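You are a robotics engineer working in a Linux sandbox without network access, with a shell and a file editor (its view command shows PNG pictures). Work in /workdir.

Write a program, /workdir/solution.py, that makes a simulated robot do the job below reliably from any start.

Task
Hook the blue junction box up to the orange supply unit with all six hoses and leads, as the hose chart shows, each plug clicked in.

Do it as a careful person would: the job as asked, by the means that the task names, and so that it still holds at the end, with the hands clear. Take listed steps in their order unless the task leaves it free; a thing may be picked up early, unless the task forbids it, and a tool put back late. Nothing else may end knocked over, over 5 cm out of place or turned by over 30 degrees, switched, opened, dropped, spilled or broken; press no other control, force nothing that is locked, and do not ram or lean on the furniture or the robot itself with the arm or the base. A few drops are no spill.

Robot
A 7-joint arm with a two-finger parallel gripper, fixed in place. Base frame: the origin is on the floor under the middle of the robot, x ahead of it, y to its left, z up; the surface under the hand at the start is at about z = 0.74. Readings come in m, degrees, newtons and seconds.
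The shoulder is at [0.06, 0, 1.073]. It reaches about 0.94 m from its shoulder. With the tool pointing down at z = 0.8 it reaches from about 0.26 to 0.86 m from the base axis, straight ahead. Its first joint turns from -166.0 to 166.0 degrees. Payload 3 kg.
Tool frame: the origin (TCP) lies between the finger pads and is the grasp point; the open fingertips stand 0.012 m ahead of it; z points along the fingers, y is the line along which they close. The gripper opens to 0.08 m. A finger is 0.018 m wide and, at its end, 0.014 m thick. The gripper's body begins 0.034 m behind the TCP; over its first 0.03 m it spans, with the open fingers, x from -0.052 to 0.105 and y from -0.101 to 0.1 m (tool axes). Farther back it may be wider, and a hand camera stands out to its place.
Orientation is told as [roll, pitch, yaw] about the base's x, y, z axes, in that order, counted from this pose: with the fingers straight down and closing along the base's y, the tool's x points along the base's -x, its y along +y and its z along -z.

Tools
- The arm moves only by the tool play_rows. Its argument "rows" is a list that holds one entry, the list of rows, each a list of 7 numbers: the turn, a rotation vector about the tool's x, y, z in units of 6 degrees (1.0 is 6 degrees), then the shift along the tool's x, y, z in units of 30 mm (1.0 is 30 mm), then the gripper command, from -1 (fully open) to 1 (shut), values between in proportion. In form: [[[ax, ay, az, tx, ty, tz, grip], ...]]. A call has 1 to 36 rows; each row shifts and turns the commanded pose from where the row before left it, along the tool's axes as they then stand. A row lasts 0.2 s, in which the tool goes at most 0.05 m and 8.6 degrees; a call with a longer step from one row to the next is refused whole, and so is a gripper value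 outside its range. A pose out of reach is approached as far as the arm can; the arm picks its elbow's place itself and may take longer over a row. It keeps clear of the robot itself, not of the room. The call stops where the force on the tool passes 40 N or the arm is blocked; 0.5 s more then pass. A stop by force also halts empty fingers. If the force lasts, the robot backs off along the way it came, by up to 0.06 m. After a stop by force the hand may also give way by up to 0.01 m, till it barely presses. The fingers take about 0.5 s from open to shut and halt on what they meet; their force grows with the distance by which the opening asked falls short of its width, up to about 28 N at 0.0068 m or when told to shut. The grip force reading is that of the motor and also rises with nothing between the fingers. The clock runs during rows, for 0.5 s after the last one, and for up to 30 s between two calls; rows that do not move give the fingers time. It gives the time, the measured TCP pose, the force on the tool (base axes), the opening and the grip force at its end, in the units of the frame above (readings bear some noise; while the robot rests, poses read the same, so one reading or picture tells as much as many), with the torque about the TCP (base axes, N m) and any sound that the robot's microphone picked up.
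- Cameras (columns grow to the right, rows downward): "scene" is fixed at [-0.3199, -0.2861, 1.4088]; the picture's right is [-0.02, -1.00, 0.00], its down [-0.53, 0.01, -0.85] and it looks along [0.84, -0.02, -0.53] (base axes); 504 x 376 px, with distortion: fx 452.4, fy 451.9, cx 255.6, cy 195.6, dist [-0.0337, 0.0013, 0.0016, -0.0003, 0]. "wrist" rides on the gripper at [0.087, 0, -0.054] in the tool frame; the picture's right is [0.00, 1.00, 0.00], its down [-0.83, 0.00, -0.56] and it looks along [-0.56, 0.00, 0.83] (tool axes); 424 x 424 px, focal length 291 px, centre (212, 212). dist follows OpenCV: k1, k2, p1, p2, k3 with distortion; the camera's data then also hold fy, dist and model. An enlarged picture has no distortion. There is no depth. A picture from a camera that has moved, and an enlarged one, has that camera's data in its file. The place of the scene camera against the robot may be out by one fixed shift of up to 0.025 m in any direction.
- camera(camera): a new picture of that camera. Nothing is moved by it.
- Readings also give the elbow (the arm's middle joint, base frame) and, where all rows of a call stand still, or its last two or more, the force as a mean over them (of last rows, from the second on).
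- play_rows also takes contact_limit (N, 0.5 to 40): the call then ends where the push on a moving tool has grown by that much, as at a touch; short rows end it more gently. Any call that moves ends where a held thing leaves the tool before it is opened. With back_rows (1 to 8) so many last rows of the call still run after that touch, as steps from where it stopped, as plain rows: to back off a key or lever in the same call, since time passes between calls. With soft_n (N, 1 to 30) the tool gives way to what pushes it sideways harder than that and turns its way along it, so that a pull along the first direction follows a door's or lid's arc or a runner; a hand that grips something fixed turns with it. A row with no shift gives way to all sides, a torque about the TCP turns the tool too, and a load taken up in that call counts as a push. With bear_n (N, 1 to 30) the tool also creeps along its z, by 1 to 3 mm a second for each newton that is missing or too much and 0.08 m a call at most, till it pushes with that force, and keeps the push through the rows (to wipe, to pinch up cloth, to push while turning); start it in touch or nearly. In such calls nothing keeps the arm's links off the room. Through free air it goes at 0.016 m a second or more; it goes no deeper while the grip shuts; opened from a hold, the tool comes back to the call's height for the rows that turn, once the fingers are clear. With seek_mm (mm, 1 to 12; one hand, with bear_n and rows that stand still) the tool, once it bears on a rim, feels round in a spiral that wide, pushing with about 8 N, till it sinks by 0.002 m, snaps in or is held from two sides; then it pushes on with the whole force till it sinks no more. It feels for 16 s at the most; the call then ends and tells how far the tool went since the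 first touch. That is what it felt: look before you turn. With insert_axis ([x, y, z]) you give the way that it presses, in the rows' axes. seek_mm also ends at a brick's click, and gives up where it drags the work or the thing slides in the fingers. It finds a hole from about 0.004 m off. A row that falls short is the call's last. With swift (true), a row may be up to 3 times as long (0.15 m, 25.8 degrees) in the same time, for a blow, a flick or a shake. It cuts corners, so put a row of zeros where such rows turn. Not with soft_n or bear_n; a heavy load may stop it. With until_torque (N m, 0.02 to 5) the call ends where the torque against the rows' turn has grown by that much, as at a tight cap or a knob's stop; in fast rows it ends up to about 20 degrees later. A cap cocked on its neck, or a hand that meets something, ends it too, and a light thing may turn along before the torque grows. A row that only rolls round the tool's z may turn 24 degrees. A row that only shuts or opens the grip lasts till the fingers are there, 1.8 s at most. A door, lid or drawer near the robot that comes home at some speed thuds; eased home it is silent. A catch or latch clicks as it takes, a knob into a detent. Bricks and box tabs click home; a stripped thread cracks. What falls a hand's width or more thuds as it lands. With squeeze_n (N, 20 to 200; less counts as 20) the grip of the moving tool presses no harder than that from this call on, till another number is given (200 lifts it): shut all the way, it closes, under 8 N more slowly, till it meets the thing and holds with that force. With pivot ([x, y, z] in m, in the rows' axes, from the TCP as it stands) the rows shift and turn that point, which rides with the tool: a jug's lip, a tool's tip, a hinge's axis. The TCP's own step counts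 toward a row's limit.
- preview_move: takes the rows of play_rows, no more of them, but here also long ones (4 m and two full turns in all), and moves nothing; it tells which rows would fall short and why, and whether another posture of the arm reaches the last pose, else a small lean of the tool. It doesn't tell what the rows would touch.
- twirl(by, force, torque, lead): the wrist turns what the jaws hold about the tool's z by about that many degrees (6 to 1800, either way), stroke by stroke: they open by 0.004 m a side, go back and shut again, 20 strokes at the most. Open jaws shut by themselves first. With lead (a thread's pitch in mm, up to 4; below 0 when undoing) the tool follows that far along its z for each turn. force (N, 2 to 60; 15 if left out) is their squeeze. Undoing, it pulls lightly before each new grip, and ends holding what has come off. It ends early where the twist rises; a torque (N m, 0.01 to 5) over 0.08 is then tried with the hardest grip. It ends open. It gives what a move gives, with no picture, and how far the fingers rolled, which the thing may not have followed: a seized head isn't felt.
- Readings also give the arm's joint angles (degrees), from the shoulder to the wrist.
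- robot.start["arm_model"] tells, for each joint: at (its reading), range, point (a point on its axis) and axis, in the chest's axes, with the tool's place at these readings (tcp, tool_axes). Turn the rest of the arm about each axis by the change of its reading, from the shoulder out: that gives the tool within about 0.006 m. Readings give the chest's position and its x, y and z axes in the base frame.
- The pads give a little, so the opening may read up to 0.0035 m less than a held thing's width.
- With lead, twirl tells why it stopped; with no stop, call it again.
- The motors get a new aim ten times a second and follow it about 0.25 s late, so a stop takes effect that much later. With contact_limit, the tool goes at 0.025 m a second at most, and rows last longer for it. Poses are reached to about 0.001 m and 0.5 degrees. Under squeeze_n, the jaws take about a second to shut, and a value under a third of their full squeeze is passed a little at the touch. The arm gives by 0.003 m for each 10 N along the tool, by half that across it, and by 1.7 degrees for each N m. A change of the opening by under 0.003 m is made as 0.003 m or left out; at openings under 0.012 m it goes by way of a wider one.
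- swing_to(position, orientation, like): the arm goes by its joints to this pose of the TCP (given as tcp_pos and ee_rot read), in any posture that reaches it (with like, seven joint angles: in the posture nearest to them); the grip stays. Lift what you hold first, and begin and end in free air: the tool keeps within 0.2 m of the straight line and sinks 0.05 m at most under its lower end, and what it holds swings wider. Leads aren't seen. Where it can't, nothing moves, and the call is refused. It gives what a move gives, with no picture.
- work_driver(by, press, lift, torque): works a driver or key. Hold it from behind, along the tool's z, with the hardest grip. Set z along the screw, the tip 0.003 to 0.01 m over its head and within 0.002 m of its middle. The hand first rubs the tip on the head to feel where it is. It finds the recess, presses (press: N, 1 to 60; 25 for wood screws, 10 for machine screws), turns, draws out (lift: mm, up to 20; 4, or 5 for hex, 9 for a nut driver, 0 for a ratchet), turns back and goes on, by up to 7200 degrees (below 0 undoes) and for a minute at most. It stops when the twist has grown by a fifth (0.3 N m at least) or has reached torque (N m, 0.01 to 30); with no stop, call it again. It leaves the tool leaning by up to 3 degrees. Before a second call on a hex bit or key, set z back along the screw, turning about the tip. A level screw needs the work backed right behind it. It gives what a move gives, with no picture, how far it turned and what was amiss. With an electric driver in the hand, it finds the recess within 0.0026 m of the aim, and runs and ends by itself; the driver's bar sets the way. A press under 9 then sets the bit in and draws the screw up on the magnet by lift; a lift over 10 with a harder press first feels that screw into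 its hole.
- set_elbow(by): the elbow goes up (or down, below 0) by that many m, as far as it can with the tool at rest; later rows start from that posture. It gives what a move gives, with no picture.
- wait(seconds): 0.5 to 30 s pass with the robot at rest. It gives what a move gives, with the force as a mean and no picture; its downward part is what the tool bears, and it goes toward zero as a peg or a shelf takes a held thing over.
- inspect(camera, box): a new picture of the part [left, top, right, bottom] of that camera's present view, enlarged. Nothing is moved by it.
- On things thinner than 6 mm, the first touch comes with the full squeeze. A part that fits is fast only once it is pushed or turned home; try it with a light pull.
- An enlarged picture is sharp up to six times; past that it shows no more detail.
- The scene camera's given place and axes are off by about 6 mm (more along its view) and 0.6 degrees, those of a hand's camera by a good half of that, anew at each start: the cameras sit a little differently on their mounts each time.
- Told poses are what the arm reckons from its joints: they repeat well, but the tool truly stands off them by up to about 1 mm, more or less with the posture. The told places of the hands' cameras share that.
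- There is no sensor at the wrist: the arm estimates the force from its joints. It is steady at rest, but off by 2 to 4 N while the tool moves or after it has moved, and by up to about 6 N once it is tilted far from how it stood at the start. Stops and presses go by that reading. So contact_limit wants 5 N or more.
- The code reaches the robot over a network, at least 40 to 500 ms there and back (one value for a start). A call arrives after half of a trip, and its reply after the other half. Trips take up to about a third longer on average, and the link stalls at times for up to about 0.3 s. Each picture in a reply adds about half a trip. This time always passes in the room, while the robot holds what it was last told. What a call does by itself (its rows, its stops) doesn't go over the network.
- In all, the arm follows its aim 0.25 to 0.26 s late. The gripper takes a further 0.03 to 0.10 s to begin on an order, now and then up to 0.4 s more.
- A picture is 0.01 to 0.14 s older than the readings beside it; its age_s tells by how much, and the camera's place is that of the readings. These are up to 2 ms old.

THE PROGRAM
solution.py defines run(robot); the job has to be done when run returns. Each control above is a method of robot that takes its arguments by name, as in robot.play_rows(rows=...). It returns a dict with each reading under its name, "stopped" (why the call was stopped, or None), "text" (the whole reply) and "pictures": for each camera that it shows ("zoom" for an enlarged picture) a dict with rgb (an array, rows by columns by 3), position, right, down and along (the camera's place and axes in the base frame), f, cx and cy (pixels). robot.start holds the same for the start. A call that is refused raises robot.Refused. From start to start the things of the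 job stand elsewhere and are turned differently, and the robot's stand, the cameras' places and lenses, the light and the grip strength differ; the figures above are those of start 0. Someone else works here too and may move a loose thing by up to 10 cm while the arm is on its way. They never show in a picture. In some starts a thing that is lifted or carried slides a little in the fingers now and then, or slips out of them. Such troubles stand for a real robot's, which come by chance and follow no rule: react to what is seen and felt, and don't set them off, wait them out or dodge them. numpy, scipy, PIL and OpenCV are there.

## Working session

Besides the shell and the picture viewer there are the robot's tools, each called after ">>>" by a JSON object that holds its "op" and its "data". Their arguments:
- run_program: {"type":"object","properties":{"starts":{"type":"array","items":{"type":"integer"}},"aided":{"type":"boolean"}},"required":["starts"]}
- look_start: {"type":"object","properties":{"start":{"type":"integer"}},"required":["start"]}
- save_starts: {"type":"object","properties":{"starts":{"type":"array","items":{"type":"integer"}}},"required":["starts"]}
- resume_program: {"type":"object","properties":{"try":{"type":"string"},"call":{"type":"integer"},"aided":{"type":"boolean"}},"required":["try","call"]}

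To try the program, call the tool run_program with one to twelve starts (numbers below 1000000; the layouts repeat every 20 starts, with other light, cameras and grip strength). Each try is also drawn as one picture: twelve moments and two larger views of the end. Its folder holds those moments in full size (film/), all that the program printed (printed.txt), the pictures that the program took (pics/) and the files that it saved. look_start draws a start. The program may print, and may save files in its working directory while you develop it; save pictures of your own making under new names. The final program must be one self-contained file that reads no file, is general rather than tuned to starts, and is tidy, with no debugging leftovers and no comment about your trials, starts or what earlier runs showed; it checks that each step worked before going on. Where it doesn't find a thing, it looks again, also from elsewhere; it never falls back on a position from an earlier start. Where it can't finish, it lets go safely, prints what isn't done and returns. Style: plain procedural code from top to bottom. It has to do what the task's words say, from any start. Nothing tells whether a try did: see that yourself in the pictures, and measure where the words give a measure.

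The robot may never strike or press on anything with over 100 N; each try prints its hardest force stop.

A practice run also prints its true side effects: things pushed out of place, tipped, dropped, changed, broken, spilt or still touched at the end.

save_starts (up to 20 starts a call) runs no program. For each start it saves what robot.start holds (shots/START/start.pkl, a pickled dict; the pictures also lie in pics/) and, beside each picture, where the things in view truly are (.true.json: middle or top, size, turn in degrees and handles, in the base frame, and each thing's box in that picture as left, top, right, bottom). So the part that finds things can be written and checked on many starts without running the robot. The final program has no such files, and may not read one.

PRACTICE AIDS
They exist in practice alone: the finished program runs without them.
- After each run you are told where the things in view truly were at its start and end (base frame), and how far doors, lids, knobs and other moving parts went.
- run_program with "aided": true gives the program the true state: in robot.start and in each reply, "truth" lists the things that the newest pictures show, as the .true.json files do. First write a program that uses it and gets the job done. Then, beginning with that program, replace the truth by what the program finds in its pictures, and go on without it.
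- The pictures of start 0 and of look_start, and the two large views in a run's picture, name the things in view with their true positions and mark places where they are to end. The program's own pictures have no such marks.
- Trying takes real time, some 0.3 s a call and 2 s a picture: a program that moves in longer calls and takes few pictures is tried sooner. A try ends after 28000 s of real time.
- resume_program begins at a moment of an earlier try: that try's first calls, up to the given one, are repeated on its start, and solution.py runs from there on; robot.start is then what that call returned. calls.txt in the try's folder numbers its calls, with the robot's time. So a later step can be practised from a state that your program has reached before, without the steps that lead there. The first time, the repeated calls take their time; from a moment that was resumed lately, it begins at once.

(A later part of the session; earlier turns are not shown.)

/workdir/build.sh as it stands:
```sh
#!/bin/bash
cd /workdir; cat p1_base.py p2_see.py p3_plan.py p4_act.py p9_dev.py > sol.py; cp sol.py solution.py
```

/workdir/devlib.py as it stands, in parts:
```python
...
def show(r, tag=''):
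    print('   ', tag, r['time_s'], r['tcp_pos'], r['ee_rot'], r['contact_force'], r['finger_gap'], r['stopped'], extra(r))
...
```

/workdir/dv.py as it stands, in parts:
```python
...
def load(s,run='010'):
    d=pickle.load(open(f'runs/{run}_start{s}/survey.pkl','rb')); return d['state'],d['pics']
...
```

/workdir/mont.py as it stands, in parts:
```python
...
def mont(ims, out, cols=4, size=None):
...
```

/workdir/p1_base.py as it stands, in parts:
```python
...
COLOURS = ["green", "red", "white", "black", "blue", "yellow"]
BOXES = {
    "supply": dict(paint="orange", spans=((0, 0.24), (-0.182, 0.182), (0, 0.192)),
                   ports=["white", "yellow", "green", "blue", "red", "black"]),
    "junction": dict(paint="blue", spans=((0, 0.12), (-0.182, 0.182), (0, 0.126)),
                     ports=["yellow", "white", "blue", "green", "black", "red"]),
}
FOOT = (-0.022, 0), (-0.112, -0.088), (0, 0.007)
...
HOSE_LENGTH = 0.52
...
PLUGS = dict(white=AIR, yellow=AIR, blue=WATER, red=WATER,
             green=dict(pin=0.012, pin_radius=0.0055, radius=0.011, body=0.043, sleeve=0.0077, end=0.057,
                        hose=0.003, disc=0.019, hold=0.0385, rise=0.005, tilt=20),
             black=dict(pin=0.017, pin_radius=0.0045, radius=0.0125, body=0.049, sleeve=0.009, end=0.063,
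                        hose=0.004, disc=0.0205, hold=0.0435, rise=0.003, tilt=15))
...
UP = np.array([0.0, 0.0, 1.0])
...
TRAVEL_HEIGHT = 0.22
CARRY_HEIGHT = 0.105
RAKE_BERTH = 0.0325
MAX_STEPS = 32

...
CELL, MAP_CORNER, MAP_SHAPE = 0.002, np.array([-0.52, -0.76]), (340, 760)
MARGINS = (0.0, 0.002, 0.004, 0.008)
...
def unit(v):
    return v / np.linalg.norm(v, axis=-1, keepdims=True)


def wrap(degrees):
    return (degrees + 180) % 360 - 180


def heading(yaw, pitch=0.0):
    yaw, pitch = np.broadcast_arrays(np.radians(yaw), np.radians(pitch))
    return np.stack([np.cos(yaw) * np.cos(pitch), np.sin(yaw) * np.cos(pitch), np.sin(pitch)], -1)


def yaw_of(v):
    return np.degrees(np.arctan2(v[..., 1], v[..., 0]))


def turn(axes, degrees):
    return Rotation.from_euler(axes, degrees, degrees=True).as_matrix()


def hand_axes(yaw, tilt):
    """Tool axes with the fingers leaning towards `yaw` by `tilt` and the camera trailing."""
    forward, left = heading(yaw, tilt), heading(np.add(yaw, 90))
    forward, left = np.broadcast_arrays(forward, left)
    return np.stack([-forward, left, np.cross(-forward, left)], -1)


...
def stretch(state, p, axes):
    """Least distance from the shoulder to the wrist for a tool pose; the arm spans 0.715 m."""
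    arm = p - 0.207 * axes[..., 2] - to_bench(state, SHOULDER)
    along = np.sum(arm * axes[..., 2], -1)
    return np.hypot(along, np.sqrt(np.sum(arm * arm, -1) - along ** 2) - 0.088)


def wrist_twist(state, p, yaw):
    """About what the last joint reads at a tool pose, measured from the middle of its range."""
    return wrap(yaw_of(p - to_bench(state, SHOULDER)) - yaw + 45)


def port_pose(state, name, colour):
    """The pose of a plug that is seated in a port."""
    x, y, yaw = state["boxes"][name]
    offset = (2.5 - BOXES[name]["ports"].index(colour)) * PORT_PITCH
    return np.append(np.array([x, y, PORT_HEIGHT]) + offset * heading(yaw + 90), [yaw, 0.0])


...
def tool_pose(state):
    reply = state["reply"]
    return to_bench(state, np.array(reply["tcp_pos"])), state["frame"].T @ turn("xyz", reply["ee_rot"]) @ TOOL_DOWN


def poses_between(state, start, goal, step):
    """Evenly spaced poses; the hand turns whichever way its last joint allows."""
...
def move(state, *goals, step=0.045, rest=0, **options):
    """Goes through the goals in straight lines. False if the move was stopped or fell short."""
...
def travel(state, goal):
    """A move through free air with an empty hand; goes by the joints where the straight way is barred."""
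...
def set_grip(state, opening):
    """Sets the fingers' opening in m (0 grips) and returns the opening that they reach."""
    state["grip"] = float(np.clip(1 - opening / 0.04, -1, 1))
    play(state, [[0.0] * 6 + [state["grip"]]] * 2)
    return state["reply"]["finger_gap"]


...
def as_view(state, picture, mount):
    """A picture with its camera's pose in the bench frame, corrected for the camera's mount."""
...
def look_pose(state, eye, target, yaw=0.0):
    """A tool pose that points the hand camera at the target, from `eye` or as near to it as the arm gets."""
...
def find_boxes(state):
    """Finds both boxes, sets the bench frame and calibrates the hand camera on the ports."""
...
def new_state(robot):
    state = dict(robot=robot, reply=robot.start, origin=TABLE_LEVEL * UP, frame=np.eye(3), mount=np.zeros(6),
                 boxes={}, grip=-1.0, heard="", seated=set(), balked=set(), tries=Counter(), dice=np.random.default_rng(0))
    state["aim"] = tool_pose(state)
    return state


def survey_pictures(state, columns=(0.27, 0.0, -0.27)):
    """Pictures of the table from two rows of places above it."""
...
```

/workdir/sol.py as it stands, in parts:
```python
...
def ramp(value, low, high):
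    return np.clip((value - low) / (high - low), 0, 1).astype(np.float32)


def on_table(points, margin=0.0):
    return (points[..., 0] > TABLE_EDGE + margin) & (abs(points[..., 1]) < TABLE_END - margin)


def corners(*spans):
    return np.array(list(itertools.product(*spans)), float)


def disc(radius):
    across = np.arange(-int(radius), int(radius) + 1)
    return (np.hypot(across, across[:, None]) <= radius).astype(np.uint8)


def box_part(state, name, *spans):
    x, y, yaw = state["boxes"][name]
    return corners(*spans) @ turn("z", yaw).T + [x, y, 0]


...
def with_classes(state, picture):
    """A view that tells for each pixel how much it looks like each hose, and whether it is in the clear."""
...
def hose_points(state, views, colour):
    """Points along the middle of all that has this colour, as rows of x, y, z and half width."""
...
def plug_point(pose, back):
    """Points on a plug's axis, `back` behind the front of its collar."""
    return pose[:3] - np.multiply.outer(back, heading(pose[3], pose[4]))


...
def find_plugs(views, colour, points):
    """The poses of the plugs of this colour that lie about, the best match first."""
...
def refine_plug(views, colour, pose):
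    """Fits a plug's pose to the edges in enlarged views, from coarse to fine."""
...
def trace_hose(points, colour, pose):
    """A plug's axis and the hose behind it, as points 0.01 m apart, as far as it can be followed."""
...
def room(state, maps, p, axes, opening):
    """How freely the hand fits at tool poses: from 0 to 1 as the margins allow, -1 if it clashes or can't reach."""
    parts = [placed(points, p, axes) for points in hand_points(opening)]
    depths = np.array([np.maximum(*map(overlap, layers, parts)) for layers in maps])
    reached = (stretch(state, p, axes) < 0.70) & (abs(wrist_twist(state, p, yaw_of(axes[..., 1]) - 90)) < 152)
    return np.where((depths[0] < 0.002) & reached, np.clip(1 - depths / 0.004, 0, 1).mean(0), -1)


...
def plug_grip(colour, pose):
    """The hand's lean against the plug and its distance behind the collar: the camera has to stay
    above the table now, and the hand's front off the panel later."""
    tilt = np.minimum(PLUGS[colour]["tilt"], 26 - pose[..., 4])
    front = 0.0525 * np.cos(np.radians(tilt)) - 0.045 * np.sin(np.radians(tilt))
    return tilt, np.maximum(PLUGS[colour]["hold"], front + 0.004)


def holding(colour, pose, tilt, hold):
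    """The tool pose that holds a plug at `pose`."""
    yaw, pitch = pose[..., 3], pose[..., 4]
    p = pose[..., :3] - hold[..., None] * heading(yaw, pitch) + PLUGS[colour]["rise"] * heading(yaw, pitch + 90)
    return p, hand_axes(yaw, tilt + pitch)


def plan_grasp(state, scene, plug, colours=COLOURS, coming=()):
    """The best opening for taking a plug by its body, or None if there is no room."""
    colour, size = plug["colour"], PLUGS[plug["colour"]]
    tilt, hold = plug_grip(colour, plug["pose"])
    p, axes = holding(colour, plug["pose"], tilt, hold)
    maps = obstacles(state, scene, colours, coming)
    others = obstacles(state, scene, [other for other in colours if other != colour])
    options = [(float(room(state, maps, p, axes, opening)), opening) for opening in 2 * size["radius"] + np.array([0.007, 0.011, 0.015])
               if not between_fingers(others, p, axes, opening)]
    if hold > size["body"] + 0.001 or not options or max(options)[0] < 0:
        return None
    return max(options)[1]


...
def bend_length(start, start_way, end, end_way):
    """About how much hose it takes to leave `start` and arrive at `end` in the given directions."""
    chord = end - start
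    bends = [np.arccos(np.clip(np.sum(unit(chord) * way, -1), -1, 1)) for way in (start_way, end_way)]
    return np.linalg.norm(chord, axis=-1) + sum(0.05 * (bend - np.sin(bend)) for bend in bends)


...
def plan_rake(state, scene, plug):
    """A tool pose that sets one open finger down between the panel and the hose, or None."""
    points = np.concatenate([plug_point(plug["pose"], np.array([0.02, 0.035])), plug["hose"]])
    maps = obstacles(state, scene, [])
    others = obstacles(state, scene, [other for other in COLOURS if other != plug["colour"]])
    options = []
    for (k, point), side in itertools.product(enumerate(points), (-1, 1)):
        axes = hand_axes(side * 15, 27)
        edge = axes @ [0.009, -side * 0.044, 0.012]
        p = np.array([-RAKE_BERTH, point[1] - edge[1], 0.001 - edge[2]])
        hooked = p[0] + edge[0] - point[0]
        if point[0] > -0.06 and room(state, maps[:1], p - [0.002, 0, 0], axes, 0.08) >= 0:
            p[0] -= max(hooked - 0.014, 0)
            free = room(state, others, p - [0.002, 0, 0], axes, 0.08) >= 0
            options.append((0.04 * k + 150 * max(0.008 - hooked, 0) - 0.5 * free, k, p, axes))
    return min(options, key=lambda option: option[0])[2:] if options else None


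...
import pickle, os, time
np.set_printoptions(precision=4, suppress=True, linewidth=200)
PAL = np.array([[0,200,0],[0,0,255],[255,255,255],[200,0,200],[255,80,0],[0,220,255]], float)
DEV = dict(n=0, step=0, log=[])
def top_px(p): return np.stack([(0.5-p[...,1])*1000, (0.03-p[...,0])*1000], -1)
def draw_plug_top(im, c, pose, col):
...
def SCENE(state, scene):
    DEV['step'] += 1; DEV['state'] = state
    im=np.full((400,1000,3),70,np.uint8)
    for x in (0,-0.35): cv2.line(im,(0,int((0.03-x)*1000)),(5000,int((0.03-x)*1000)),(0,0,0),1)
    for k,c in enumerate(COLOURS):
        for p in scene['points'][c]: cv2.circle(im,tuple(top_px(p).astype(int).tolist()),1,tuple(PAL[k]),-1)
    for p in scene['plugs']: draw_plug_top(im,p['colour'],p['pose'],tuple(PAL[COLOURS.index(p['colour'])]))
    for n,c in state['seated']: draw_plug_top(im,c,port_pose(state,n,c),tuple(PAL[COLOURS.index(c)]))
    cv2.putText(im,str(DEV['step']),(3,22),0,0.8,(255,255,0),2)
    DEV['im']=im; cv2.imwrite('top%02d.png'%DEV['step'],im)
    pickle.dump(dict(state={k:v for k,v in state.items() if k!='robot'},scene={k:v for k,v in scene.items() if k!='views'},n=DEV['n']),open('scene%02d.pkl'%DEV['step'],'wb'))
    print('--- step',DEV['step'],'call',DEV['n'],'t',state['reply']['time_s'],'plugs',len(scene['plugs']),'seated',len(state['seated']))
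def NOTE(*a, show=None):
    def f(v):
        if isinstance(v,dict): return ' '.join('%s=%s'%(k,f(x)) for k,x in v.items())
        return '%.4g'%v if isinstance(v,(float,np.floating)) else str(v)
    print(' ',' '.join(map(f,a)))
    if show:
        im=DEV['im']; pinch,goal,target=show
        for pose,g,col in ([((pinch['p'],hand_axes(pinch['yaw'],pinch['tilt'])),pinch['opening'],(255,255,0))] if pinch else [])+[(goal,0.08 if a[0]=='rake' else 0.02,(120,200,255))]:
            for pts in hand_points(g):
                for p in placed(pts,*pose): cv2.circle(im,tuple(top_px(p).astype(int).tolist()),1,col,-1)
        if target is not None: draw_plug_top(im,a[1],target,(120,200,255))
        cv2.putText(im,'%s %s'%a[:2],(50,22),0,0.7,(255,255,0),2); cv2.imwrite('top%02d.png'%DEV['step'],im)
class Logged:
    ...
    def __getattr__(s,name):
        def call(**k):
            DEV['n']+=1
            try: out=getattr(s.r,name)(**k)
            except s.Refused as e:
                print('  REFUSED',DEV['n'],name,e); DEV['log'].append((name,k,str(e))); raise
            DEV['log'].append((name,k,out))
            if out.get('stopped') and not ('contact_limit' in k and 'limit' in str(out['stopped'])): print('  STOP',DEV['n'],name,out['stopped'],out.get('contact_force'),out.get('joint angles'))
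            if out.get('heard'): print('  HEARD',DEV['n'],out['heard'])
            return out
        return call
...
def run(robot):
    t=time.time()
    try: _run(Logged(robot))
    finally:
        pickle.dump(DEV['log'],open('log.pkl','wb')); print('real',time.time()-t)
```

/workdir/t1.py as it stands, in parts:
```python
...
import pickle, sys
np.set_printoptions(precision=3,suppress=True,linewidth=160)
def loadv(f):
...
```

```bash
cd /workdir && cat > p3_plan.py <<'E'


# ---------------------------------------------------------------- room for the hand

def hand_points(opening):
    """Points on the fingers and on the hand's body, in the tool frame."""
    fingers = [(x, side * (opening / 2 + share * thickness), z)
               for side in (-1, 1) for share in (0, 0.5, 1) for x in (-0.009, 0, 0.009)
               for z, thickness in ((0.012, 0.014), (-0.004, 0.017), (-0.02, 0.026))]
    across = np.linspace(-0.101, 0.101, 19)
    body = [corners((-0.02, 0, 0.02), across, (-0.034,)), corners((-0.029, 0.029), across[::6], (-0.06, -0.095)),
            corners((-0.0525, -0.036), (-0.016, 0, 0.016), (-0.045,)), 0.05 * heading(np.arange(0, 360, 45)) - 0.17 * UP,
            corners((0.06, 0.08, 0.0996), (-0.014, 0, 0.014), (-0.0503,)), corners((0.114,), (-0.014, 0, 0.014), (-0.067,))]
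    return np.array(fingers), np.concatenate(body)


def placed(points, p, axes):
    return p[..., None, :] + points @ np.swapaxes(axes, -1, -2)


def cells(points):
    index = np.clip(np.rint((points[..., :2] - MAP_CORNER) / CELL), 0, np.array(MAP_SHAPE) - 1).astype(int)
    return index[..., 0], index[..., 1]


def grown(heights, margin):
    return cv2.dilate(heights, disc(margin / CELL + 0.01))


def height_map(points, radius):
    heights = np.zeros(MAP_SHAPE, np.float32)
    np.maximum.at(heights, cells(points), points[:, 2] + radius)
    return grown(heights, radius)


def plug_map(colour, pose):
    size = PLUGS[colour]
    body = plug_point(pose, np.arange(0.7 * size["radius"], size["body"] - 0.7 * size["radius"], CELL))
    return np.maximum(height_map(body, size["radius"]),
                      height_map(plug_point(pose, np.arange(0.004 - size["pin"], size["end"], CELL)), 0.005))


def fixed_map(state):
    """The heights of the boxes and of the plugs that are in."""
    heights = np.zeros(MAP_SHAPE, np.float32)
    for name, box in BOXES.items():
        for spans in (FOOT, box["spans"]):
            part = box_part(state, name, *spans)
            cv2.fillConvexPoly(heights, cv2.convexHull(np.column_stack(cells(part)[::-1]).astype(np.int32)), spans[2][1])
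    for name, colour in state["seated"]:
        heights = np.maximum(heights, plug_map(colour, port_pose(state, name, colour)))
    return grown(heights, 0.002)


def obstacles(state, scene, colours=COLOURS):
    """Height maps for the fingers and for the hand's body, which may press on a raised hose a little.
    They hold what is fixed and the hoses of `colours`, and come with growing margins."""
    firm, soft = fixed_map(state), np.zeros(MAP_SHAPE, np.float32)
    for colour in colours:
        soft = np.maximum(soft, height_map(scene["points"][colour], PLUGS[colour]["hose"]))
    for plug in scene["plugs"]:
        if plug["colour"] in colours:
            firm = np.maximum(firm, plug_map(plug["colour"], plug["pose"]))
    yielded = np.minimum(soft, np.maximum(0.012, soft - 0.02))
    return [[grown(np.maximum(firm, hoses), margin) for hoses in (soft, yielded)] for margin in MARGINS]


def all_but(colour):
    return [other for other in COLOURS if other != colour]


def overlap(heights, points):
    return np.max(heights[cells(points)] - points[..., 2], -1)


def room(state, maps, p, axes, opening):
    """How freely the hand fits at tool poses: from 0 to 1 as the margins allow, -1 if it clashes or can't reach."""
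    parts = [placed(points, p, axes) for points in hand_points(opening)]
    depths = np.array([np.maximum(*map(overlap, layers, parts)) for layers in maps])
    reached = (stretch(state, p, axes) < 0.70) & (abs(wrist_twist(state, p, yaw_of(axes[..., 1]) - 90)) < 152)
    return np.where((depths[0] < 0.002) & reached, np.clip(1 - depths / 0.004, 0, 1).mean(0), -1)


def between_fingers(heights, p, axes, opening):
    """Whether closing the fingers would catch something that is in the map."""
    gap = corners((-0.009, 0, 0.009), np.linspace(-0.5, 0.5, 11) * opening, (0.012,))
    return overlap(heights, placed(gap, p, axes)) > 0.0035


# ---------------------------------------------------------------- planning

def plug_grip(colour, pose):
    """The hand's lean against the plug and its distance behind the collar: the camera has to stay
    above the table now, and the hand's front off the panel later."""
    tilt = np.minimum(PLUGS[colour]["tilt"], 26 - pose[..., 4])
    front = 0.0525 * np.cos(np.radians(tilt)) - 0.045 * np.sin(np.radians(tilt))
    return tilt, np.maximum(PLUGS[colour]["hold"], front + 0.004)


def holding(colour, pose, tilt, hold):
    """The tool pose that holds a plug at `pose`."""
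    yaw, pitch = pose[..., 3], pose[..., 4]
    p = pose[..., :3] - hold[..., None] * heading(yaw, pitch) + PLUGS[colour]["rise"] * heading(yaw, pitch + 90)
    p[..., 2] = np.maximum(p[..., 2], tip_depth(tilt + pitch) + 0.0007)
    return p, hand_axes(yaw, tilt + pitch)


def tip_depth(tilt):
    return 0.012 * np.cos(np.radians(tilt)) + 0.009 * abs(np.sin(np.radians(tilt)))


def grasp_room(state, maps, colour, pose, opening):
    """Like `room`, for taking plugs by the body and turning them the short way to face the panel."""
    tilt, hold = plug_grip(colour, pose)
    p, axes = holding(colour, pose, tilt, hold)
    short_way = abs(wrist_twist(state, p, 0) - wrap(pose[..., 3])) < 152
    return np.where(short_way & (hold < PLUGS[colour]["body"] + 0.001), room(state, maps, p, axes, opening), -1)


def plan_grasp(state, scene, plug):
    """The best opening for taking a plug by its body, or None if there is no room."""
    colour, pose = plug["colour"], plug["pose"]
    maps = obstacles(state, dict(scene, plugs=[other for other in scene["plugs"] if other is not plug]))
    others = obstacles(state, scene, all_but(colour))[0][0]
    options = [(float(grasp_room(state, maps, colour, pose, opening)) + 20 * opening, opening)
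               for opening in 2 * PLUGS[colour]["radius"] + np.array([0.005, 0.008, 0.012])
               if not between_fingers(others, *holding(colour, pose, *plug_grip(colour, pose)), opening)]
    return max(options)[1] if options and max(options)[0] > 0 else None


def plan_pinches(state, scene, plug, spread):
    """Ways to take a plug's hose between the fingertips, the best first; `spread` shuffles them.
    The hand may stand askew to the hose, which lets it come closer to the panels."""
    colour, hose, size = plug["colour"], plug["hose"], PLUGS[plug["colour"]]
    maps = obstacles(state, scene)
    others = np.maximum(obstacles(state, scene, all_but(colour))[0][0], plug_map(colour, plug["pose"]) * 0)
    own = height_map(plug_point(plug["pose"], np.arange(0, size["body"] - 0.004, CELL)), 0.004) + 0.01
    steps, flips, tilts = corners(range(int(size["end"] * 100) + 1, min(len(hose) - 1, 31)), (0, 180), (8, 16, 25)).reshape(-1, 3).T
    steps = steps.astype(int)
    pinches = []
    for skew, play in itertools.product((0, 20, -20, 35, -35, 48, -48, 58, -58, 65, -65), (0.004, 0.007)):
        opening = min(0.08, 2 * (size["hose"] + play + 0.009 * abs(np.sin(np.radians(skew)))) / np.cos(np.radians(skew)))
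        yaws = yaw_of(hose[steps - 1] - hose[steps + 1]) + skew + flips
        axes = hand_axes(yaws, tilts)
        p = hose[steps] * [1, 1, 0] + np.outer(np.maximum(hose[steps, 2] - size["hose"] - 0.003, 0) + 0.0007 + tip_depth(tilts), UP)
        caught = between_fingers(np.maximum(others, own * (own > 0.01)), p, axes, opening)
        free = np.where(caught, -1, room(state, maps, p, axes, opening))
        cost = (0.15 * steps + 0.006 * abs(skew) + 0.01 * tilts + 0.001 * flips - free - 60 * play
                + spread * state["dice"].random(len(steps)))
        pinches += [dict(cost=cost[k], step=steps[k], p=p[k], yaw=yaws[k], skew=skew, tilt=tilts[k], flip=flips[k], opening=opening)
                    for k in np.flatnonzero(free >= 0)]
    return sorted(pinches, key=lambda pinch: pinch["cost"])


def bend_length(start, start_way, end, end_way):
    """About how much hose it takes to leave `start` and arrive at `end` in the given directions."""
    chord = end - start
    bends = [np.arccos(np.clip(np.sum(unit(chord) * way, -1), -1, 1)) for way in (start_way, end_way)]
    return np.linalg.norm(chord, axis=-1) + sum(0.06 * (bend - np.sin(bend)) for bend in bends)


def slack(state, colour, point, way, behind):
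    """The hose to spare if its point `behind` the loose collar were at `point`, leaving along `way`."""
    end = PLUGS[colour]["end"]
    for name in BOXES:
        if (name, colour) in state["seated"]:
            port = port_pose(state, name, colour)
            return HOSE_LENGTH + end - behind - bend_length(point, way, plug_point(port, end), heading(port[3]))
    return np.full(np.shape(point)[:-1], HOSE_LENGTH)


def plan_place(state, scene, plug, pinch, spread):
    """Where to lay a pinched hose so that its plug can be taken by the body, or at least lies more
    in the open: (cost, tool pose), or None. The hose is springy: it wants to point away from the
    part that stays on the table, and keeps only about half of any other turn."""
    def plug_poses(points, turns):
        front = points + np.linalg.norm(ahead) * heading(yaw_of(ahead) + turns)
        return np.column_stack([front[:, :2], np.full(len(turns), size["radius"]), plug["pose"][3] + turns, 0 * turns])

    colour, size, hose, step = plug["colour"], PLUGS[plug["colour"]], plug["hose"] * [1, 1, 0], pinch["step"]
    ahead, way = hose[0] - hose[step], pinch["yaw"] - pinch["skew"] - pinch["flip"]
    anchor = hose[min(step + 26, len(hose) - 1)] + 0.01 * max(step + 27 - len(hose), 0) * unit(hose[-1] - hose[-4])
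    x, y, twist = corners(np.arange(-0.2, 0.121, 0.006), np.arange(-0.18, 0.181, 0.015), np.arange(-45, 46, 15)).T
    points, distance = hose[step] + np.column_stack([x, y, 0 * x]), np.hypot(x, y)
    swing = 1.3 * wrap(yaw_of(points - anchor) - yaw_of(hose[step] - anchor))
    pushed = np.linalg.norm(hose[step] - anchor) - np.linalg.norm(points - anchor, axis=1)
    laid, sprung = plug_poses(points, swing + twist), plug_poses(points, swing + twist / 2)
    p = points + (tip_depth(pinch["tilt"]) + 0.002) * UP
    axes = hand_axes(way + swing + twist + pinch["flip"], pinch["tilt"])

    maps, fixed = obstacles(state, scene, all_but(colour)), obstacles(state, scene, [])
    line = laid[:, None, :3] - np.arange(-size["pin"], size["end"] + 0.03, 0.007)[:, None] * heading(laid[:, 3])[:, None]
    under = maps[3][0][cells(line)]
    body = under[:, :int((size["pin"] + size["body"]) / 0.007) + 1].max(1)
    cost = (4 * distance + 12 * np.maximum(pushed, 0) + 0.0015 * step * abs(twist) + 0.005 * abs(swing)
            + 0.3 * under.any(1) + 0.7 * (body > 0) + 2 * (body > 0.013)
            + 8 * np.maximum(sprung[:, 0] + 0.16, 0) * ramp(abs(sprung[:, 1]), 0.46, 0.42)
            + spread * state["dice"].random(len(x)))
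    turned = wrist_twist(state, p, yaw_of(axes[:, :, 1]) - 90) - wrist_twist(state, pinch["p"], pinch["yaw"])
    keep = np.flatnonzero(on_table(line, 0.025).all(1) & (body < 0.1) & (abs(turned) < 150) & (distance > 0.02 + 0.03 * spread)
                          & (slack(state, colour, points, -heading(way + swing + twist), 0.01 * step) > 0))
    keep = keep[room(state, fixed[::3], p[keep], axes[keep], 0.02) > 0.9]
    if not len(keep):
        return None
    for poses in (laid[keep], sprung[keep]):
        poses[:, 2] += 0.004 * (body[keep] > 0)
        free = grasp_room(state, maps, colour, poses, 2 * size["radius"] + 0.006)
        cost[keep] -= (free >= 0) * (1 + free)
    best = keep[cost[keep].argmin()]
    return cost[best], (p[best], axes[best]), laid[best], sprung[best]


def plan_rake(state, scene, plug, spread):
    """A tool pose that sets one open finger down between the panel and the hose, or None."""
    fixed, others = obstacles(state, scene, []), obstacles(state, scene, all_but(plug["colour"]))
    options = []
    for (k, point), side in itertools.product(enumerate(plug["hose"]), (-1, 1)):
        axes = hand_axes(side * 15, 27)
        edge = axes @ [0.009, -side * 0.044, 0.012]
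        p = np.array([-RAKE_BERTH, point[1] - edge[1], 0.001 - edge[2]])
        hooked = p[0] + edge[0] - point[0] - 0.007 * (k < 5)
        if k > 1 and point[0] > -0.06 and room(state, fixed[:1], p - [0.004, 0, 0], axes, 0.08) >= 0:
            p[0] -= max(hooked - 0.014, 0)
            free = room(state, others, p - [0.004, 0, 0], axes, 0.08) >= 0
            options.append((0.04 * k + 150 * max(0.008 - hooked, 0) - 0.5 * free + spread * state["dice"].random(), p, axes))
    return min(options, key=lambda option: option[0])[1:] if options else None


def order_of_work(state, scene):
    """The loose plugs, each with its box, in the order in which to take them on. Those near the
    panels come first, unless they would be in the way of others once they are in. A hose is begun
    at its inner port, which leaves its other end out in the open."""
    ends = []
    for colour in COLOURS:
        plugs = sorted((plug for plug in scene["plugs"] if plug["colour"] == colour), key=lambda plug: -plug["pose"][1])
        names = open_ports(state, colour)
        for plug, name in zip(plugs, names if len(plugs) == len(names) else [names[int(plug["pose"][1] < 0)] for plug in plugs]):
            side = port_pose(state, name, colour)[1]
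            sleeves = [other["hose"][5] for other in scene["plugs"] if other["colour"] != colour]
            in_the_way = sum(ramp(x, -0.22, -0.1) * ramp(abs(y - side), 0.11, 0.05) for x, y, _ in sleeves)
            cost = (-10 * plug["hose"][:25, 0].mean() + 3 * in_the_way + 5 * abs(side) * (len(names) == 2)
                    + 0.5 * (plan_grasp(state, scene, plug) is None) + 0.3 * max(state["tries"][name, colour] - 2, 0))
            ends.append((cost, plug, name))
    NOTE("order", *["%s-%s %.1f" % (plug["colour"], name[0], cost) for cost, plug, name in sorted(ends, key=lambda end: end[0])][:5])
    return [end[1:] for end in sorted(ends, key=lambda end: end[0])]
E
cat > p4_act.py <<'E'


# ---------------------------------------------------------------- looking over the table

def open_ports(state, colour):
    return [name for name in BOXES if (name, colour) not in state["seated"]]


def settled(scene, colour, pose):
    """A plug that nothing holds up lies level on the table."""
    size = PLUGS[colour]
    line = plug_point(pose, np.arange(-size["pin"], size["end"] + 0.03, 0.004))
    height = plug_point(pose, 0.03)[2] - size["radius"]
    others = np.concatenate([scene["points"][other] for other in all_but(colour)])
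    alone = not np.any(cdist(others[:, :2], line[:, :2]) < 0.006)
    if alone and height < 0.004 and abs(pose[4]) < 9 or height < 0.001:
        return np.array([pose[0], pose[1], size["radius"], pose[3], 0])
    return pose


def read_table(state, views):
    """The hoses and the loose plugs that the views show."""
    clouds = {colour: hose_points(state, views, colour) for colour in COLOURS}
    plugs = []
    for colour, points in clouds.items():
        found = [pose for match, pose in find_plugs(views, colour, points) if match > 0.62]
        plugs += [dict(colour=colour, pose=pose, hose=trace_hose(points, colour, pose)) for pose in found[:len(open_ports(state, colour))]]
    known = [(plug["colour"], plug["pose"]) for plug in plugs] + [(colour, port_pose(state, name, colour)) for name, colour in state["seated"]]
    for colour, pose in known:
        size = PLUGS[colour]
        line = plug_point(pose, np.arange(-size["pin"], size["end"] - 0.004, CELL))
        for other in {colour, "black", "white", "yellow"}:
            apart = cdist(clouds[other][:, :3] * [1, 1, 0.3], line * [1, 1, 0.3]).min(1)
            clouds[other] = clouds[other][apart > size["radius"] + 0.001]
    scene = dict(points=clouds, plugs=plugs)
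    for plug in plugs:
        plug["pose"] = settled(scene, plug["colour"], plug["pose"])
    return scene


def survey(state):
    rise(state)
    set_grip(state, 0.08)
    return read_table(state, [with_classes(state, picture) for picture in survey_pictures(state)])


def enlarged_view(state, eye, target):
    travel(state, look_pose(state, eye, target))
    middle = len(state["robot"].start["pictures"]["wrist"]["rgb"]) // 2
    reply = state["robot"].inspect(camera="wrist", box=[middle - 52] * 2 + [middle + 52] * 2)
    return as_view(state, reply["pictures"]["zoom"], state["mount"])


def look_closely(state, plug):
    """Measures a plug's pose in enlarged views from three sides. False if it doesn't show clearly where it was."""
    target = plug_point(plug["pose"], 0.02)
    above = np.array([min(target[0], -0.06), target[1], 0.335])
    eyes = [above - [0, 0.17 * np.sign(above[1]), 0], above + [0.15 if above[0] < -0.21 else -0.16, 0, 0], above]
    pose, match = refine_plug([enlarged_view(state, eye, target) for eye in eyes], plug["colour"], plug["pose"])
    NOTE("close", pose, match, "change", (pose - plug["pose"]) * [1000, 1000, 1000, 1, 1])
    if match < 0.4 or np.linalg.norm(plug_point(pose, 0.02) - target) > 0.01:
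        return False
    plug["pose"] = pose
    return True


# ---------------------------------------------------------------- handling

def shifted(pose, x=0.0, y=0.0, z=0.0):
    return pose[0] + [x, y, z], pose[1]


def facing(axes):
    """The level direction in which the fingers lean."""
    return unit(np.cross(axes[:, 1], UP))


def rise(state):
    p, axes = state["aim"]
    if p[2] < TRAVEL_HEIGHT:
        move(state, (np.array([p[0] - 0.015 * (p[0] > -0.13), p[1], TRAVEL_HEIGHT]), axes))


def carry(state, goal, reach, height):
    """Lifts what the hand holds, which juts out by `reach`, and takes it to above the goal,
    drawing back from the boxes and their plugs as far as need be."""
    start, fixed = state["aim"], grown(fixed_map(state), 0.008)
    lifted, above = [shifted(pose, z=max(height - pose[0][2], 0)) for pose in (start, goal)]
    path = poses_between(state, start, lifted, 0.03) + poses_between(state, lifted, above, 0.02)
    for k, (p, axes) in enumerate(path):
        held = p + np.outer(np.linspace(0, reach, 8), facing(axes)) - min(0.025, p[2] - 0.001) * UP
        points = np.concatenate([placed(np.concatenate(hand_points(0.02)), p, axes), held])
        backs = np.arange(0, 0.2, 0.004)
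        clear = overlap(fixed, points - np.outer(backs, [1, 0, 0])[:, None]) < 0.002
        path[k] = shifted((p, axes), x=-backs[clear.argmax()])
    return move(state, *path)


def lower(state, pose):
    """Lowers the hand gently onto a pose and returns how far above it the hand came to rest."""
    if move(state, shifted(pose, z=0.022), step=0.025):
        move(state, pose, step=0.004, contact_limit=8)
    return tool_pose(state)[0][2] - pose[0][2]


def reach_down(state, pose, opening):
    """Brings the opened hand down onto a pose from above. False if it didn't get there."""
    rise(state)
    if not travel(state, shifted(pose, x=-0.004, z=max(TRAVEL_HEIGHT - pose[0][2], 0.03))):
        return False
    set_grip(state, opening)
    above = lower(state, pose) if move(state, shifted(pose, x=-0.004, z=0.06)) else 1
    NOTE("down", above, state["reply"]["contact_force"], state["reply"]["finger_gap"])
    return above < 0.0035


def let_go(state):
    """Opens the fingers a little and draws them up."""
    set_grip(state, min(state["reply"]["finger_gap"] + 0.012, 0.08))
    move(state, shifted(state["aim"], z=0.04), step=0.02)


def seat(state, colour, pose):
    """Pushes the held plug into its port, where the tool would be at `pose`. True if it clicked home."""
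    def short():
        return (pose[0] - tool_pose(state)[0]) @ inward

    pin, inward = PLUGS[colour]["pin"], facing(pose[1])
    state["heard"] = ""
    move(state, (pose[0] + 0.004 * inward, pose[1]), step=0.002, contact_limit=8)
    NOTE("touch", short(), state["reply"]["contact_force"], state["reply"]["finger_gap"], state["heard"])
    for again in (False, True):
        if "snap" not in state["heard"] and (again or short() > 0.005):
            play(state, [[0.0] * 6 + [state["grip"]]] * 10, bear_n=26, seek_mm=7, insert_axis=(pose[1].T @ inward).tolist())
            state["aim"] = tool_pose(state)
            NOTE("seek", (tool_pose(state)[0] - pose[0]) * 1000, state["reply"]["contact_force"], state["heard"])
        if "snap" not in state["heard"] and short() < 0.005:
            move(state, (state["aim"][0] + (short() + 0.010) * inward, pose[1]), step=0.0012, contact_limit=26)
            NOTE("push", (tool_pose(state)[0] - pose[0]) * 1000, state["reply"]["contact_force"], state["heard"])
    return "snap" in state["heard"]


def connect(state, plug, name, opening):
    """Takes a plug by its body and clicks it into its port on a box."""
    colour, size = plug["colour"], PLUGS[plug["colour"]]
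    tilt, hold = plug_grip(colour, plug["pose"])
    grasp = holding(colour, plug["pose"], tilt, hold)
    if not reach_down(state, grasp, opening):
        return False
    offset = turn("zy", [-plug["pose"][3], plug["pose"][4]]) @ (tool_pose(state)[0] - plug["pose"][:3])
    gap = set_grip(state, 0)
    NOTE("grasp", gap, opening, tilt, hold, offset * 1000)
    if abs(gap - 2 * size["radius"] + 0.002) > 0.003:
        let_go(state)
        return False
    port = port_pose(state, name, colour)
    for roll in (0, 5, -5, 10, -10, 15, -15):
        rolled = turn("xz", [roll, port[3]])
        pose = port[:3] + rolled @ (offset * [1, 0, 1]), rolled @ hand_axes(0, tilt)
        if stretch(state, *pose) < 0.70:
            break
    before = shifted(pose, x=-size["pin"] - 0.010)
    if carry(state, before, hold + size["pin"], CARRY_HEIGHT) and move(state, before, step=0.015, rest=1) and seat(state, colour, pose):
        state["seated"].add((name, colour))
        p, axes = tool_pose(state)
        move(state, shifted(state["aim"], x=-0.5 * max((state["aim"][0] - p)[0], 0)))
        set_grip(state, 2 * size["radius"] + 0.012)
        move(state, (state["aim"][0] - 0.04 * axes[:, 2], axes), step=0.02)
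        return True
    if state["reply"]["finger_gap"] > 0.003:
        move(state, shifted(state["aim"], x=-0.025), step=0.01)
        carry(state, grasp, hold + size["pin"], CARRY_HEIGHT)
        lower(state, grasp)
    let_go(state)
    return False


def shift_hose(state, plug, pinch, goal):
    """Pinches a hose and lays it down at the goal."""
    if reach_down(state, (pinch["p"], hand_axes(pinch["yaw"], pinch["tilt"])), pinch["opening"]):
        gap = set_grip(state, 0)
        NOTE("pinch", gap)
        if gap > 0.002:
            reach = (0.01 * pinch["step"] + PLUGS[plug["colour"]]["pin"]) * np.cos(np.radians(pinch["flip"]))
            if carry(state, goal, reach * (pinch["step"] <= 12), PINCH_HEIGHT):
                lower(state, goal)
        let_go(state)


def rake(state, pose):
    """Draws a hose away from the panel with one finger."""
    reach_down(state, pose, 0.08)
    if tool_pose(state)[0][2] < pose[0][2] + 0.025:
        move(state, shifted(state["aim"], x=-0.045), step=0.004)
        NOTE("raked", state["reply"]["contact_force"])


def clear_plug(state, scene, plug, spread):
    """Moves a plug that can't be taken where it lies towards a better place. False if no way is seen."""
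    pinches = plan_pinches(state, scene, plug, spread)
    places = []
    for flip in (0, 180):
        for pinch in [pinch for pinch in pinches if pinch["flip"] == flip][:1]:
            place = plan_place(state, scene, plug, pinch, spread)
            places += [(pinch["cost"] + place[0], pinch, *place[1:])] if place else []
    if places:
        cost, pinch, goal, laid, sprung = min(places, key=lambda place: place[0])
        NOTE("shift", plug["colour"], pinch, "to", laid, sprung[3], cost, show=(pinch, goal, laid))
        shift_hose(state, plug, pinch, goal)
        return True
    hook = plan_rake(state, scene, plug, spread)
    if hook:
        NOTE("rake", plug["colour"], hook[0], show=(None, hook, None))
        rake(state, hook)
    return bool(hook)


# ---------------------------------------------------------------- the job

def take_step(state, scene):
    """Connects a plug, or moves one so that it can be connected. False if there is no way to do either."""
    for plug, name in order_of_work(state, scene):
        end = name, plug["colour"]
        state["tries"][end] += 1
        NOTE("target", *end, plug["pose"], "try", state["tries"][end], "trace", len(plug["hose"]))
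        measured = look_closely(state, plug)
        if not measured and state["tries"][end] % 2:
            return True
        opening = measured and end not in state["balked"] and plan_grasp(state, scene, plug)
        state["balked"].discard(end)
        if opening:
            NOTE("connect", plug["colour"], show=(None, holding(plug["colour"], plug["pose"], *plug_grip(plug["colour"], plug["pose"])), None))
            if not connect(state, plug, name, opening):
                NOTE("FAILED")
                state["balked"].add(end)
            return True
        if clear_plug(state, scene, plug, min(0.3 * (state["tries"][end] - 1), 1.2)):
            return True
        NOTE("NO WAY")
    return False


def run(robot):
    state = new_state(robot)
    if not find_boxes(state):
        print("Not done: the two boxes were not found.")
        return
    for _ in range(MAX_STEPS):
        scene = survey(state)
        SCENE(state, scene)
        if len(state["seated"]) == 12 or not take_step(state, scene):
            break
    print("seated", len(state["seated"]))
E
python3 - <<'E'
s=open('/workdir/p1_base.py').read()
s=s.replace('CARRY_HEIGHT = 0.105\n','CARRY_HEIGHT = 0.105\nPINCH_HEIGHT = 0.055\n')
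open('/workdir/p1_base.py','w').write(s)
s=open('/workdir/p3_plan.py').read()
s=s.replace('''    others = np.maximum(obstacles(state, scene, all_but(colour))[0][0], plug_map(colour, plug["pose"]) * 0)
    own = height_map(plug_point(plug["pose"], np.arange(0, size["body"] - 0.004, CELL)), 0.004) + 0.01
''','''    own = height_map(plug_point(plug["pose"], np.arange(0, size["body"] - 0.004, CELL)), 0.004)
    others = np.maximum(obstacles(state, scene, all_but(colour))[0][0], own)
''').replace('between_fingers(np.maximum(others, own * (own > 0.01)), p, axes, opening)','between_fingers(others, p, axes, opening)').replace('skew, play in','skew, berth in').replace('size["hose"] + play +','size["hose"] + berth +').replace('60 * play','60 * berth')
open('/workdir/p3_plan.py','w').write(s)
s=open('/workdir/p9_dev.py').read()
s=s.replace("PAL = ","def say(*a):\n    with open('notes.txt','a') as f: print(*a,file=f)\nPAL = ",1)
s=s.replace("print('--- step'","say('--- step'").replace("print(' ',' '.join(map(f,a)))","say(' ',' '.join(map(f,a))); DEV['c'][a[0]]+=1").replace("print('  REFUSED'","say('  REFUSED'").replace("print('  STOP'","say('  STOP'")
s=s.replace("            if out.get('heard'): print('  HEARD',DEV['n'],out['heard'])\n","            if out.get('heard') and out['heard']!='snap': say('  HEARD',DEV['n'],out['heard'])\n")
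s=s.replace("DEV = dict(n=0, step=0, log=[])","DEV = dict(n=0, step=0, log=[], c=Counter())").replace("print('real',time.time()-t)","print('real',int(time.time()-t),'steps',DEV['step'],{k:v for k,v in DEV['c'].items() if k in ('shift','rake','FAILED','NO WAY','seek')})")
s=s.replace("im=np.full((400,1000,3),70,np.uint8)","im=np.full((400,1100,3),70,np.uint8)").replace("(0.5-p[...,1])","(0.55-p[...,1])").replace("precision=4","precision=3")
open('/workdir/p9_dev.py','w').write(s)
E
./build.sh; cat > e2.py <<'E'
import os,sys
from dv import *
import sol
os.chdir('v'); open('notes.txt','w')
for fn in ('connect','shift_hose','rake','look_closely'): setattr(sol,fn,lambda *a:True)
ims=[]
for s in map(int,sys.argv[1:]):
    os.chdir('..'); st,pics=load(s); os.chdir('v'); st.update(seated=set(),balked=set(),tries=Counter(),dice=np.random.default_rng(0))
    t=time.time(); sc=read_table(st,[with_classes(st,p) for p in pics]); SCENE(st,sc); t1=time.time()
    take_step(st,sc); say(s,t1-t,time.time()-t1,[(p['colour'][:3],plan_grasp(st,sc,p) is not None) for p in sc['plugs'] if plan_grasp(st,sc,p) is None]); ims.append(DEV['im'])
mont(ims,'m.png',2,330)
E
python3 e2.py 20 2 3 5 27 9 11 12 15 18; cat v/notes.txt
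```

```text
--- step 1 call 0 t 46.9 plugs 12 seated 0
  order black-s 2.6 white-j 2.9 red-s 3.2 yellow-j 3.3 green-s 4.0
  target supply black [-0.1986  0.3201  0.0125 90.304   0.    ] try 1 trace 58
  connect black
20 2.7270445823669434 0.8047008514404297 [('gre', False), ('gre', False), ('red', False), ('red', False), ('whi', False)]
--- step 2 call 0 t 46.6 plugs 12 seated 0
  order white-j 2.2 black-s 2.3 yellow-j 3.3 red-s 4.2 red-j 6.5
  target junction white [ -0.1376  -0.2971   0.009  265.1902   0.    ] try 1 trace 58
  connect white
2 1.7212371826171875 0.9551384449005127 [('gre', False), ('gre', False), ('red', False), ('red', False), ('whi', False)]
--- step 3 call 0 t 35.6 plugs 12 seated 0
  order white-j 2.6 green-j 2.9 white-s 2.9 black-s 3.2 yellow-j 3.2
  target junction white [ -0.2412  -0.2112   0.0112 222.3296  -2.2603] try 1 trace 58
  shift white cost=0.02 step=6 p=[-0.1971 -0.1706  0.0218] yaw=-103.2 skew=35 tilt=8 flip=0 opening=0.03702 to [ -0.3011  -0.3327   0.009  252.2198   0.    ] 237.2 -3.167
3 1.7887754440307617 1.5066003799438477 [('gre', False), ('gre', False), ('whi', False), ('whi', False), ('blu', False)]
--- step 4 call 0 t 40.2 plugs 12 seated 0
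  order black-s 2.8 white-j 2.9 red-s 3.2 yellow-j 3.2 red-j 4.1
  target supply black [-0.1983  0.3195  0.0125 89.9074  0.    ] try 1 trace 58
  connect black
5 1.7399046421051025 0.7249298095703125 [('gre', False), ('gre', False), ('bla', False)]
--- step 5 call 0 t 45.7 plugs 12 seated 0
  order black-s 2.3 yellow-j 3.2 white-j 3.3 red-s 4.0 green-s 4.4
  target supply black [-0.1998  0.3211  0.0125 91.7813  0.    ] try 1 trace 58
  connect black
27 1.6786866188049316 0.728722095489502 [('gre', False), ('gre', False), ('red', False), ('red', False)]
--- step 6 call 0 t 39.4 plugs 12 seated 0
  order white-j 2.3 yellow-j 3.2 black-s 3.3 blue-j 3.9 white-s 4.5
  target junction white [ -0.1528  -0.3361   0.009  269.9981   0.    ] try 1 trace 58
  connect white
9 1.6849138736724854 0.7195072174072266 [('gre', False), ('gre', False), ('red', False), ('red', False)]
--- step 7 call 0 t 47.1 plugs 12 seated 0
  order white-j 2.1 black-s 2.9 yellow-j 3.3 blue-j 4.5 red-s 4.6
  target junction white [ -0.1566  -0.3319   0.009  270.2437   0.    ] try 1 trace 58
  connect white
11 1.6846868991851807 0.8119709491729736 [('gre', False), ('gre', False), ('red', False), ('red', False), ('whi', False), ('bla', False)]
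--- step 8 call 0 t 48.8 plugs 12 seated 0
  order white-j 2.0 black-s 2.6 yellow-j 3.1 green-s 3.2 red-s 3.5
  target junction white [ -0.1392  -0.2478   0.009  271.4043   0.    ] try 1 trace 58
  connect white
12 1.8947010040283203 1.09763503074646 [('gre', False), ('gre', False), ('red', False), ('bla', False), ('blu', False)]
--- step 9 call 0 t 40.7 plugs 12 seated 0
  order black-s 1.7 blue-j 3.4 yellow-j 3.5 white-j 3.7 green-j 4.1
  target supply black [-0.0333  0.147   0.0125 63.5364  0.    ] try 1 trace 58
  shift black cost=0.908 step=11 p=[-0.0863  0.0515  0.0138] yaw=-2.406 skew=-58 tilt=8 flip=0 opening=0.07032 to [-0.2034  0.1905  0.0125 96.269   0.    ] 96.27 -2.472
15 1.980863332748413 1.3711326122283936 [('gre', False), ('gre', False), ('red', False), ('whi', False), ('bla', False)]
--- step 10 call 0 t 46.3 plugs 12 seated 0
  order white-j 1.9 red-s 2.1 black-s 2.3 white-s 3.1 yellow-j 3.3
  target junction white [ -0.1641  -0.2195   0.009  251.4261   0.    ] try 1 trace 58
  connect white
18 2.195643663406372 1.0444631576538086 [('gre', False), ('gre', False), ('red', False), ('whi', False)]
```

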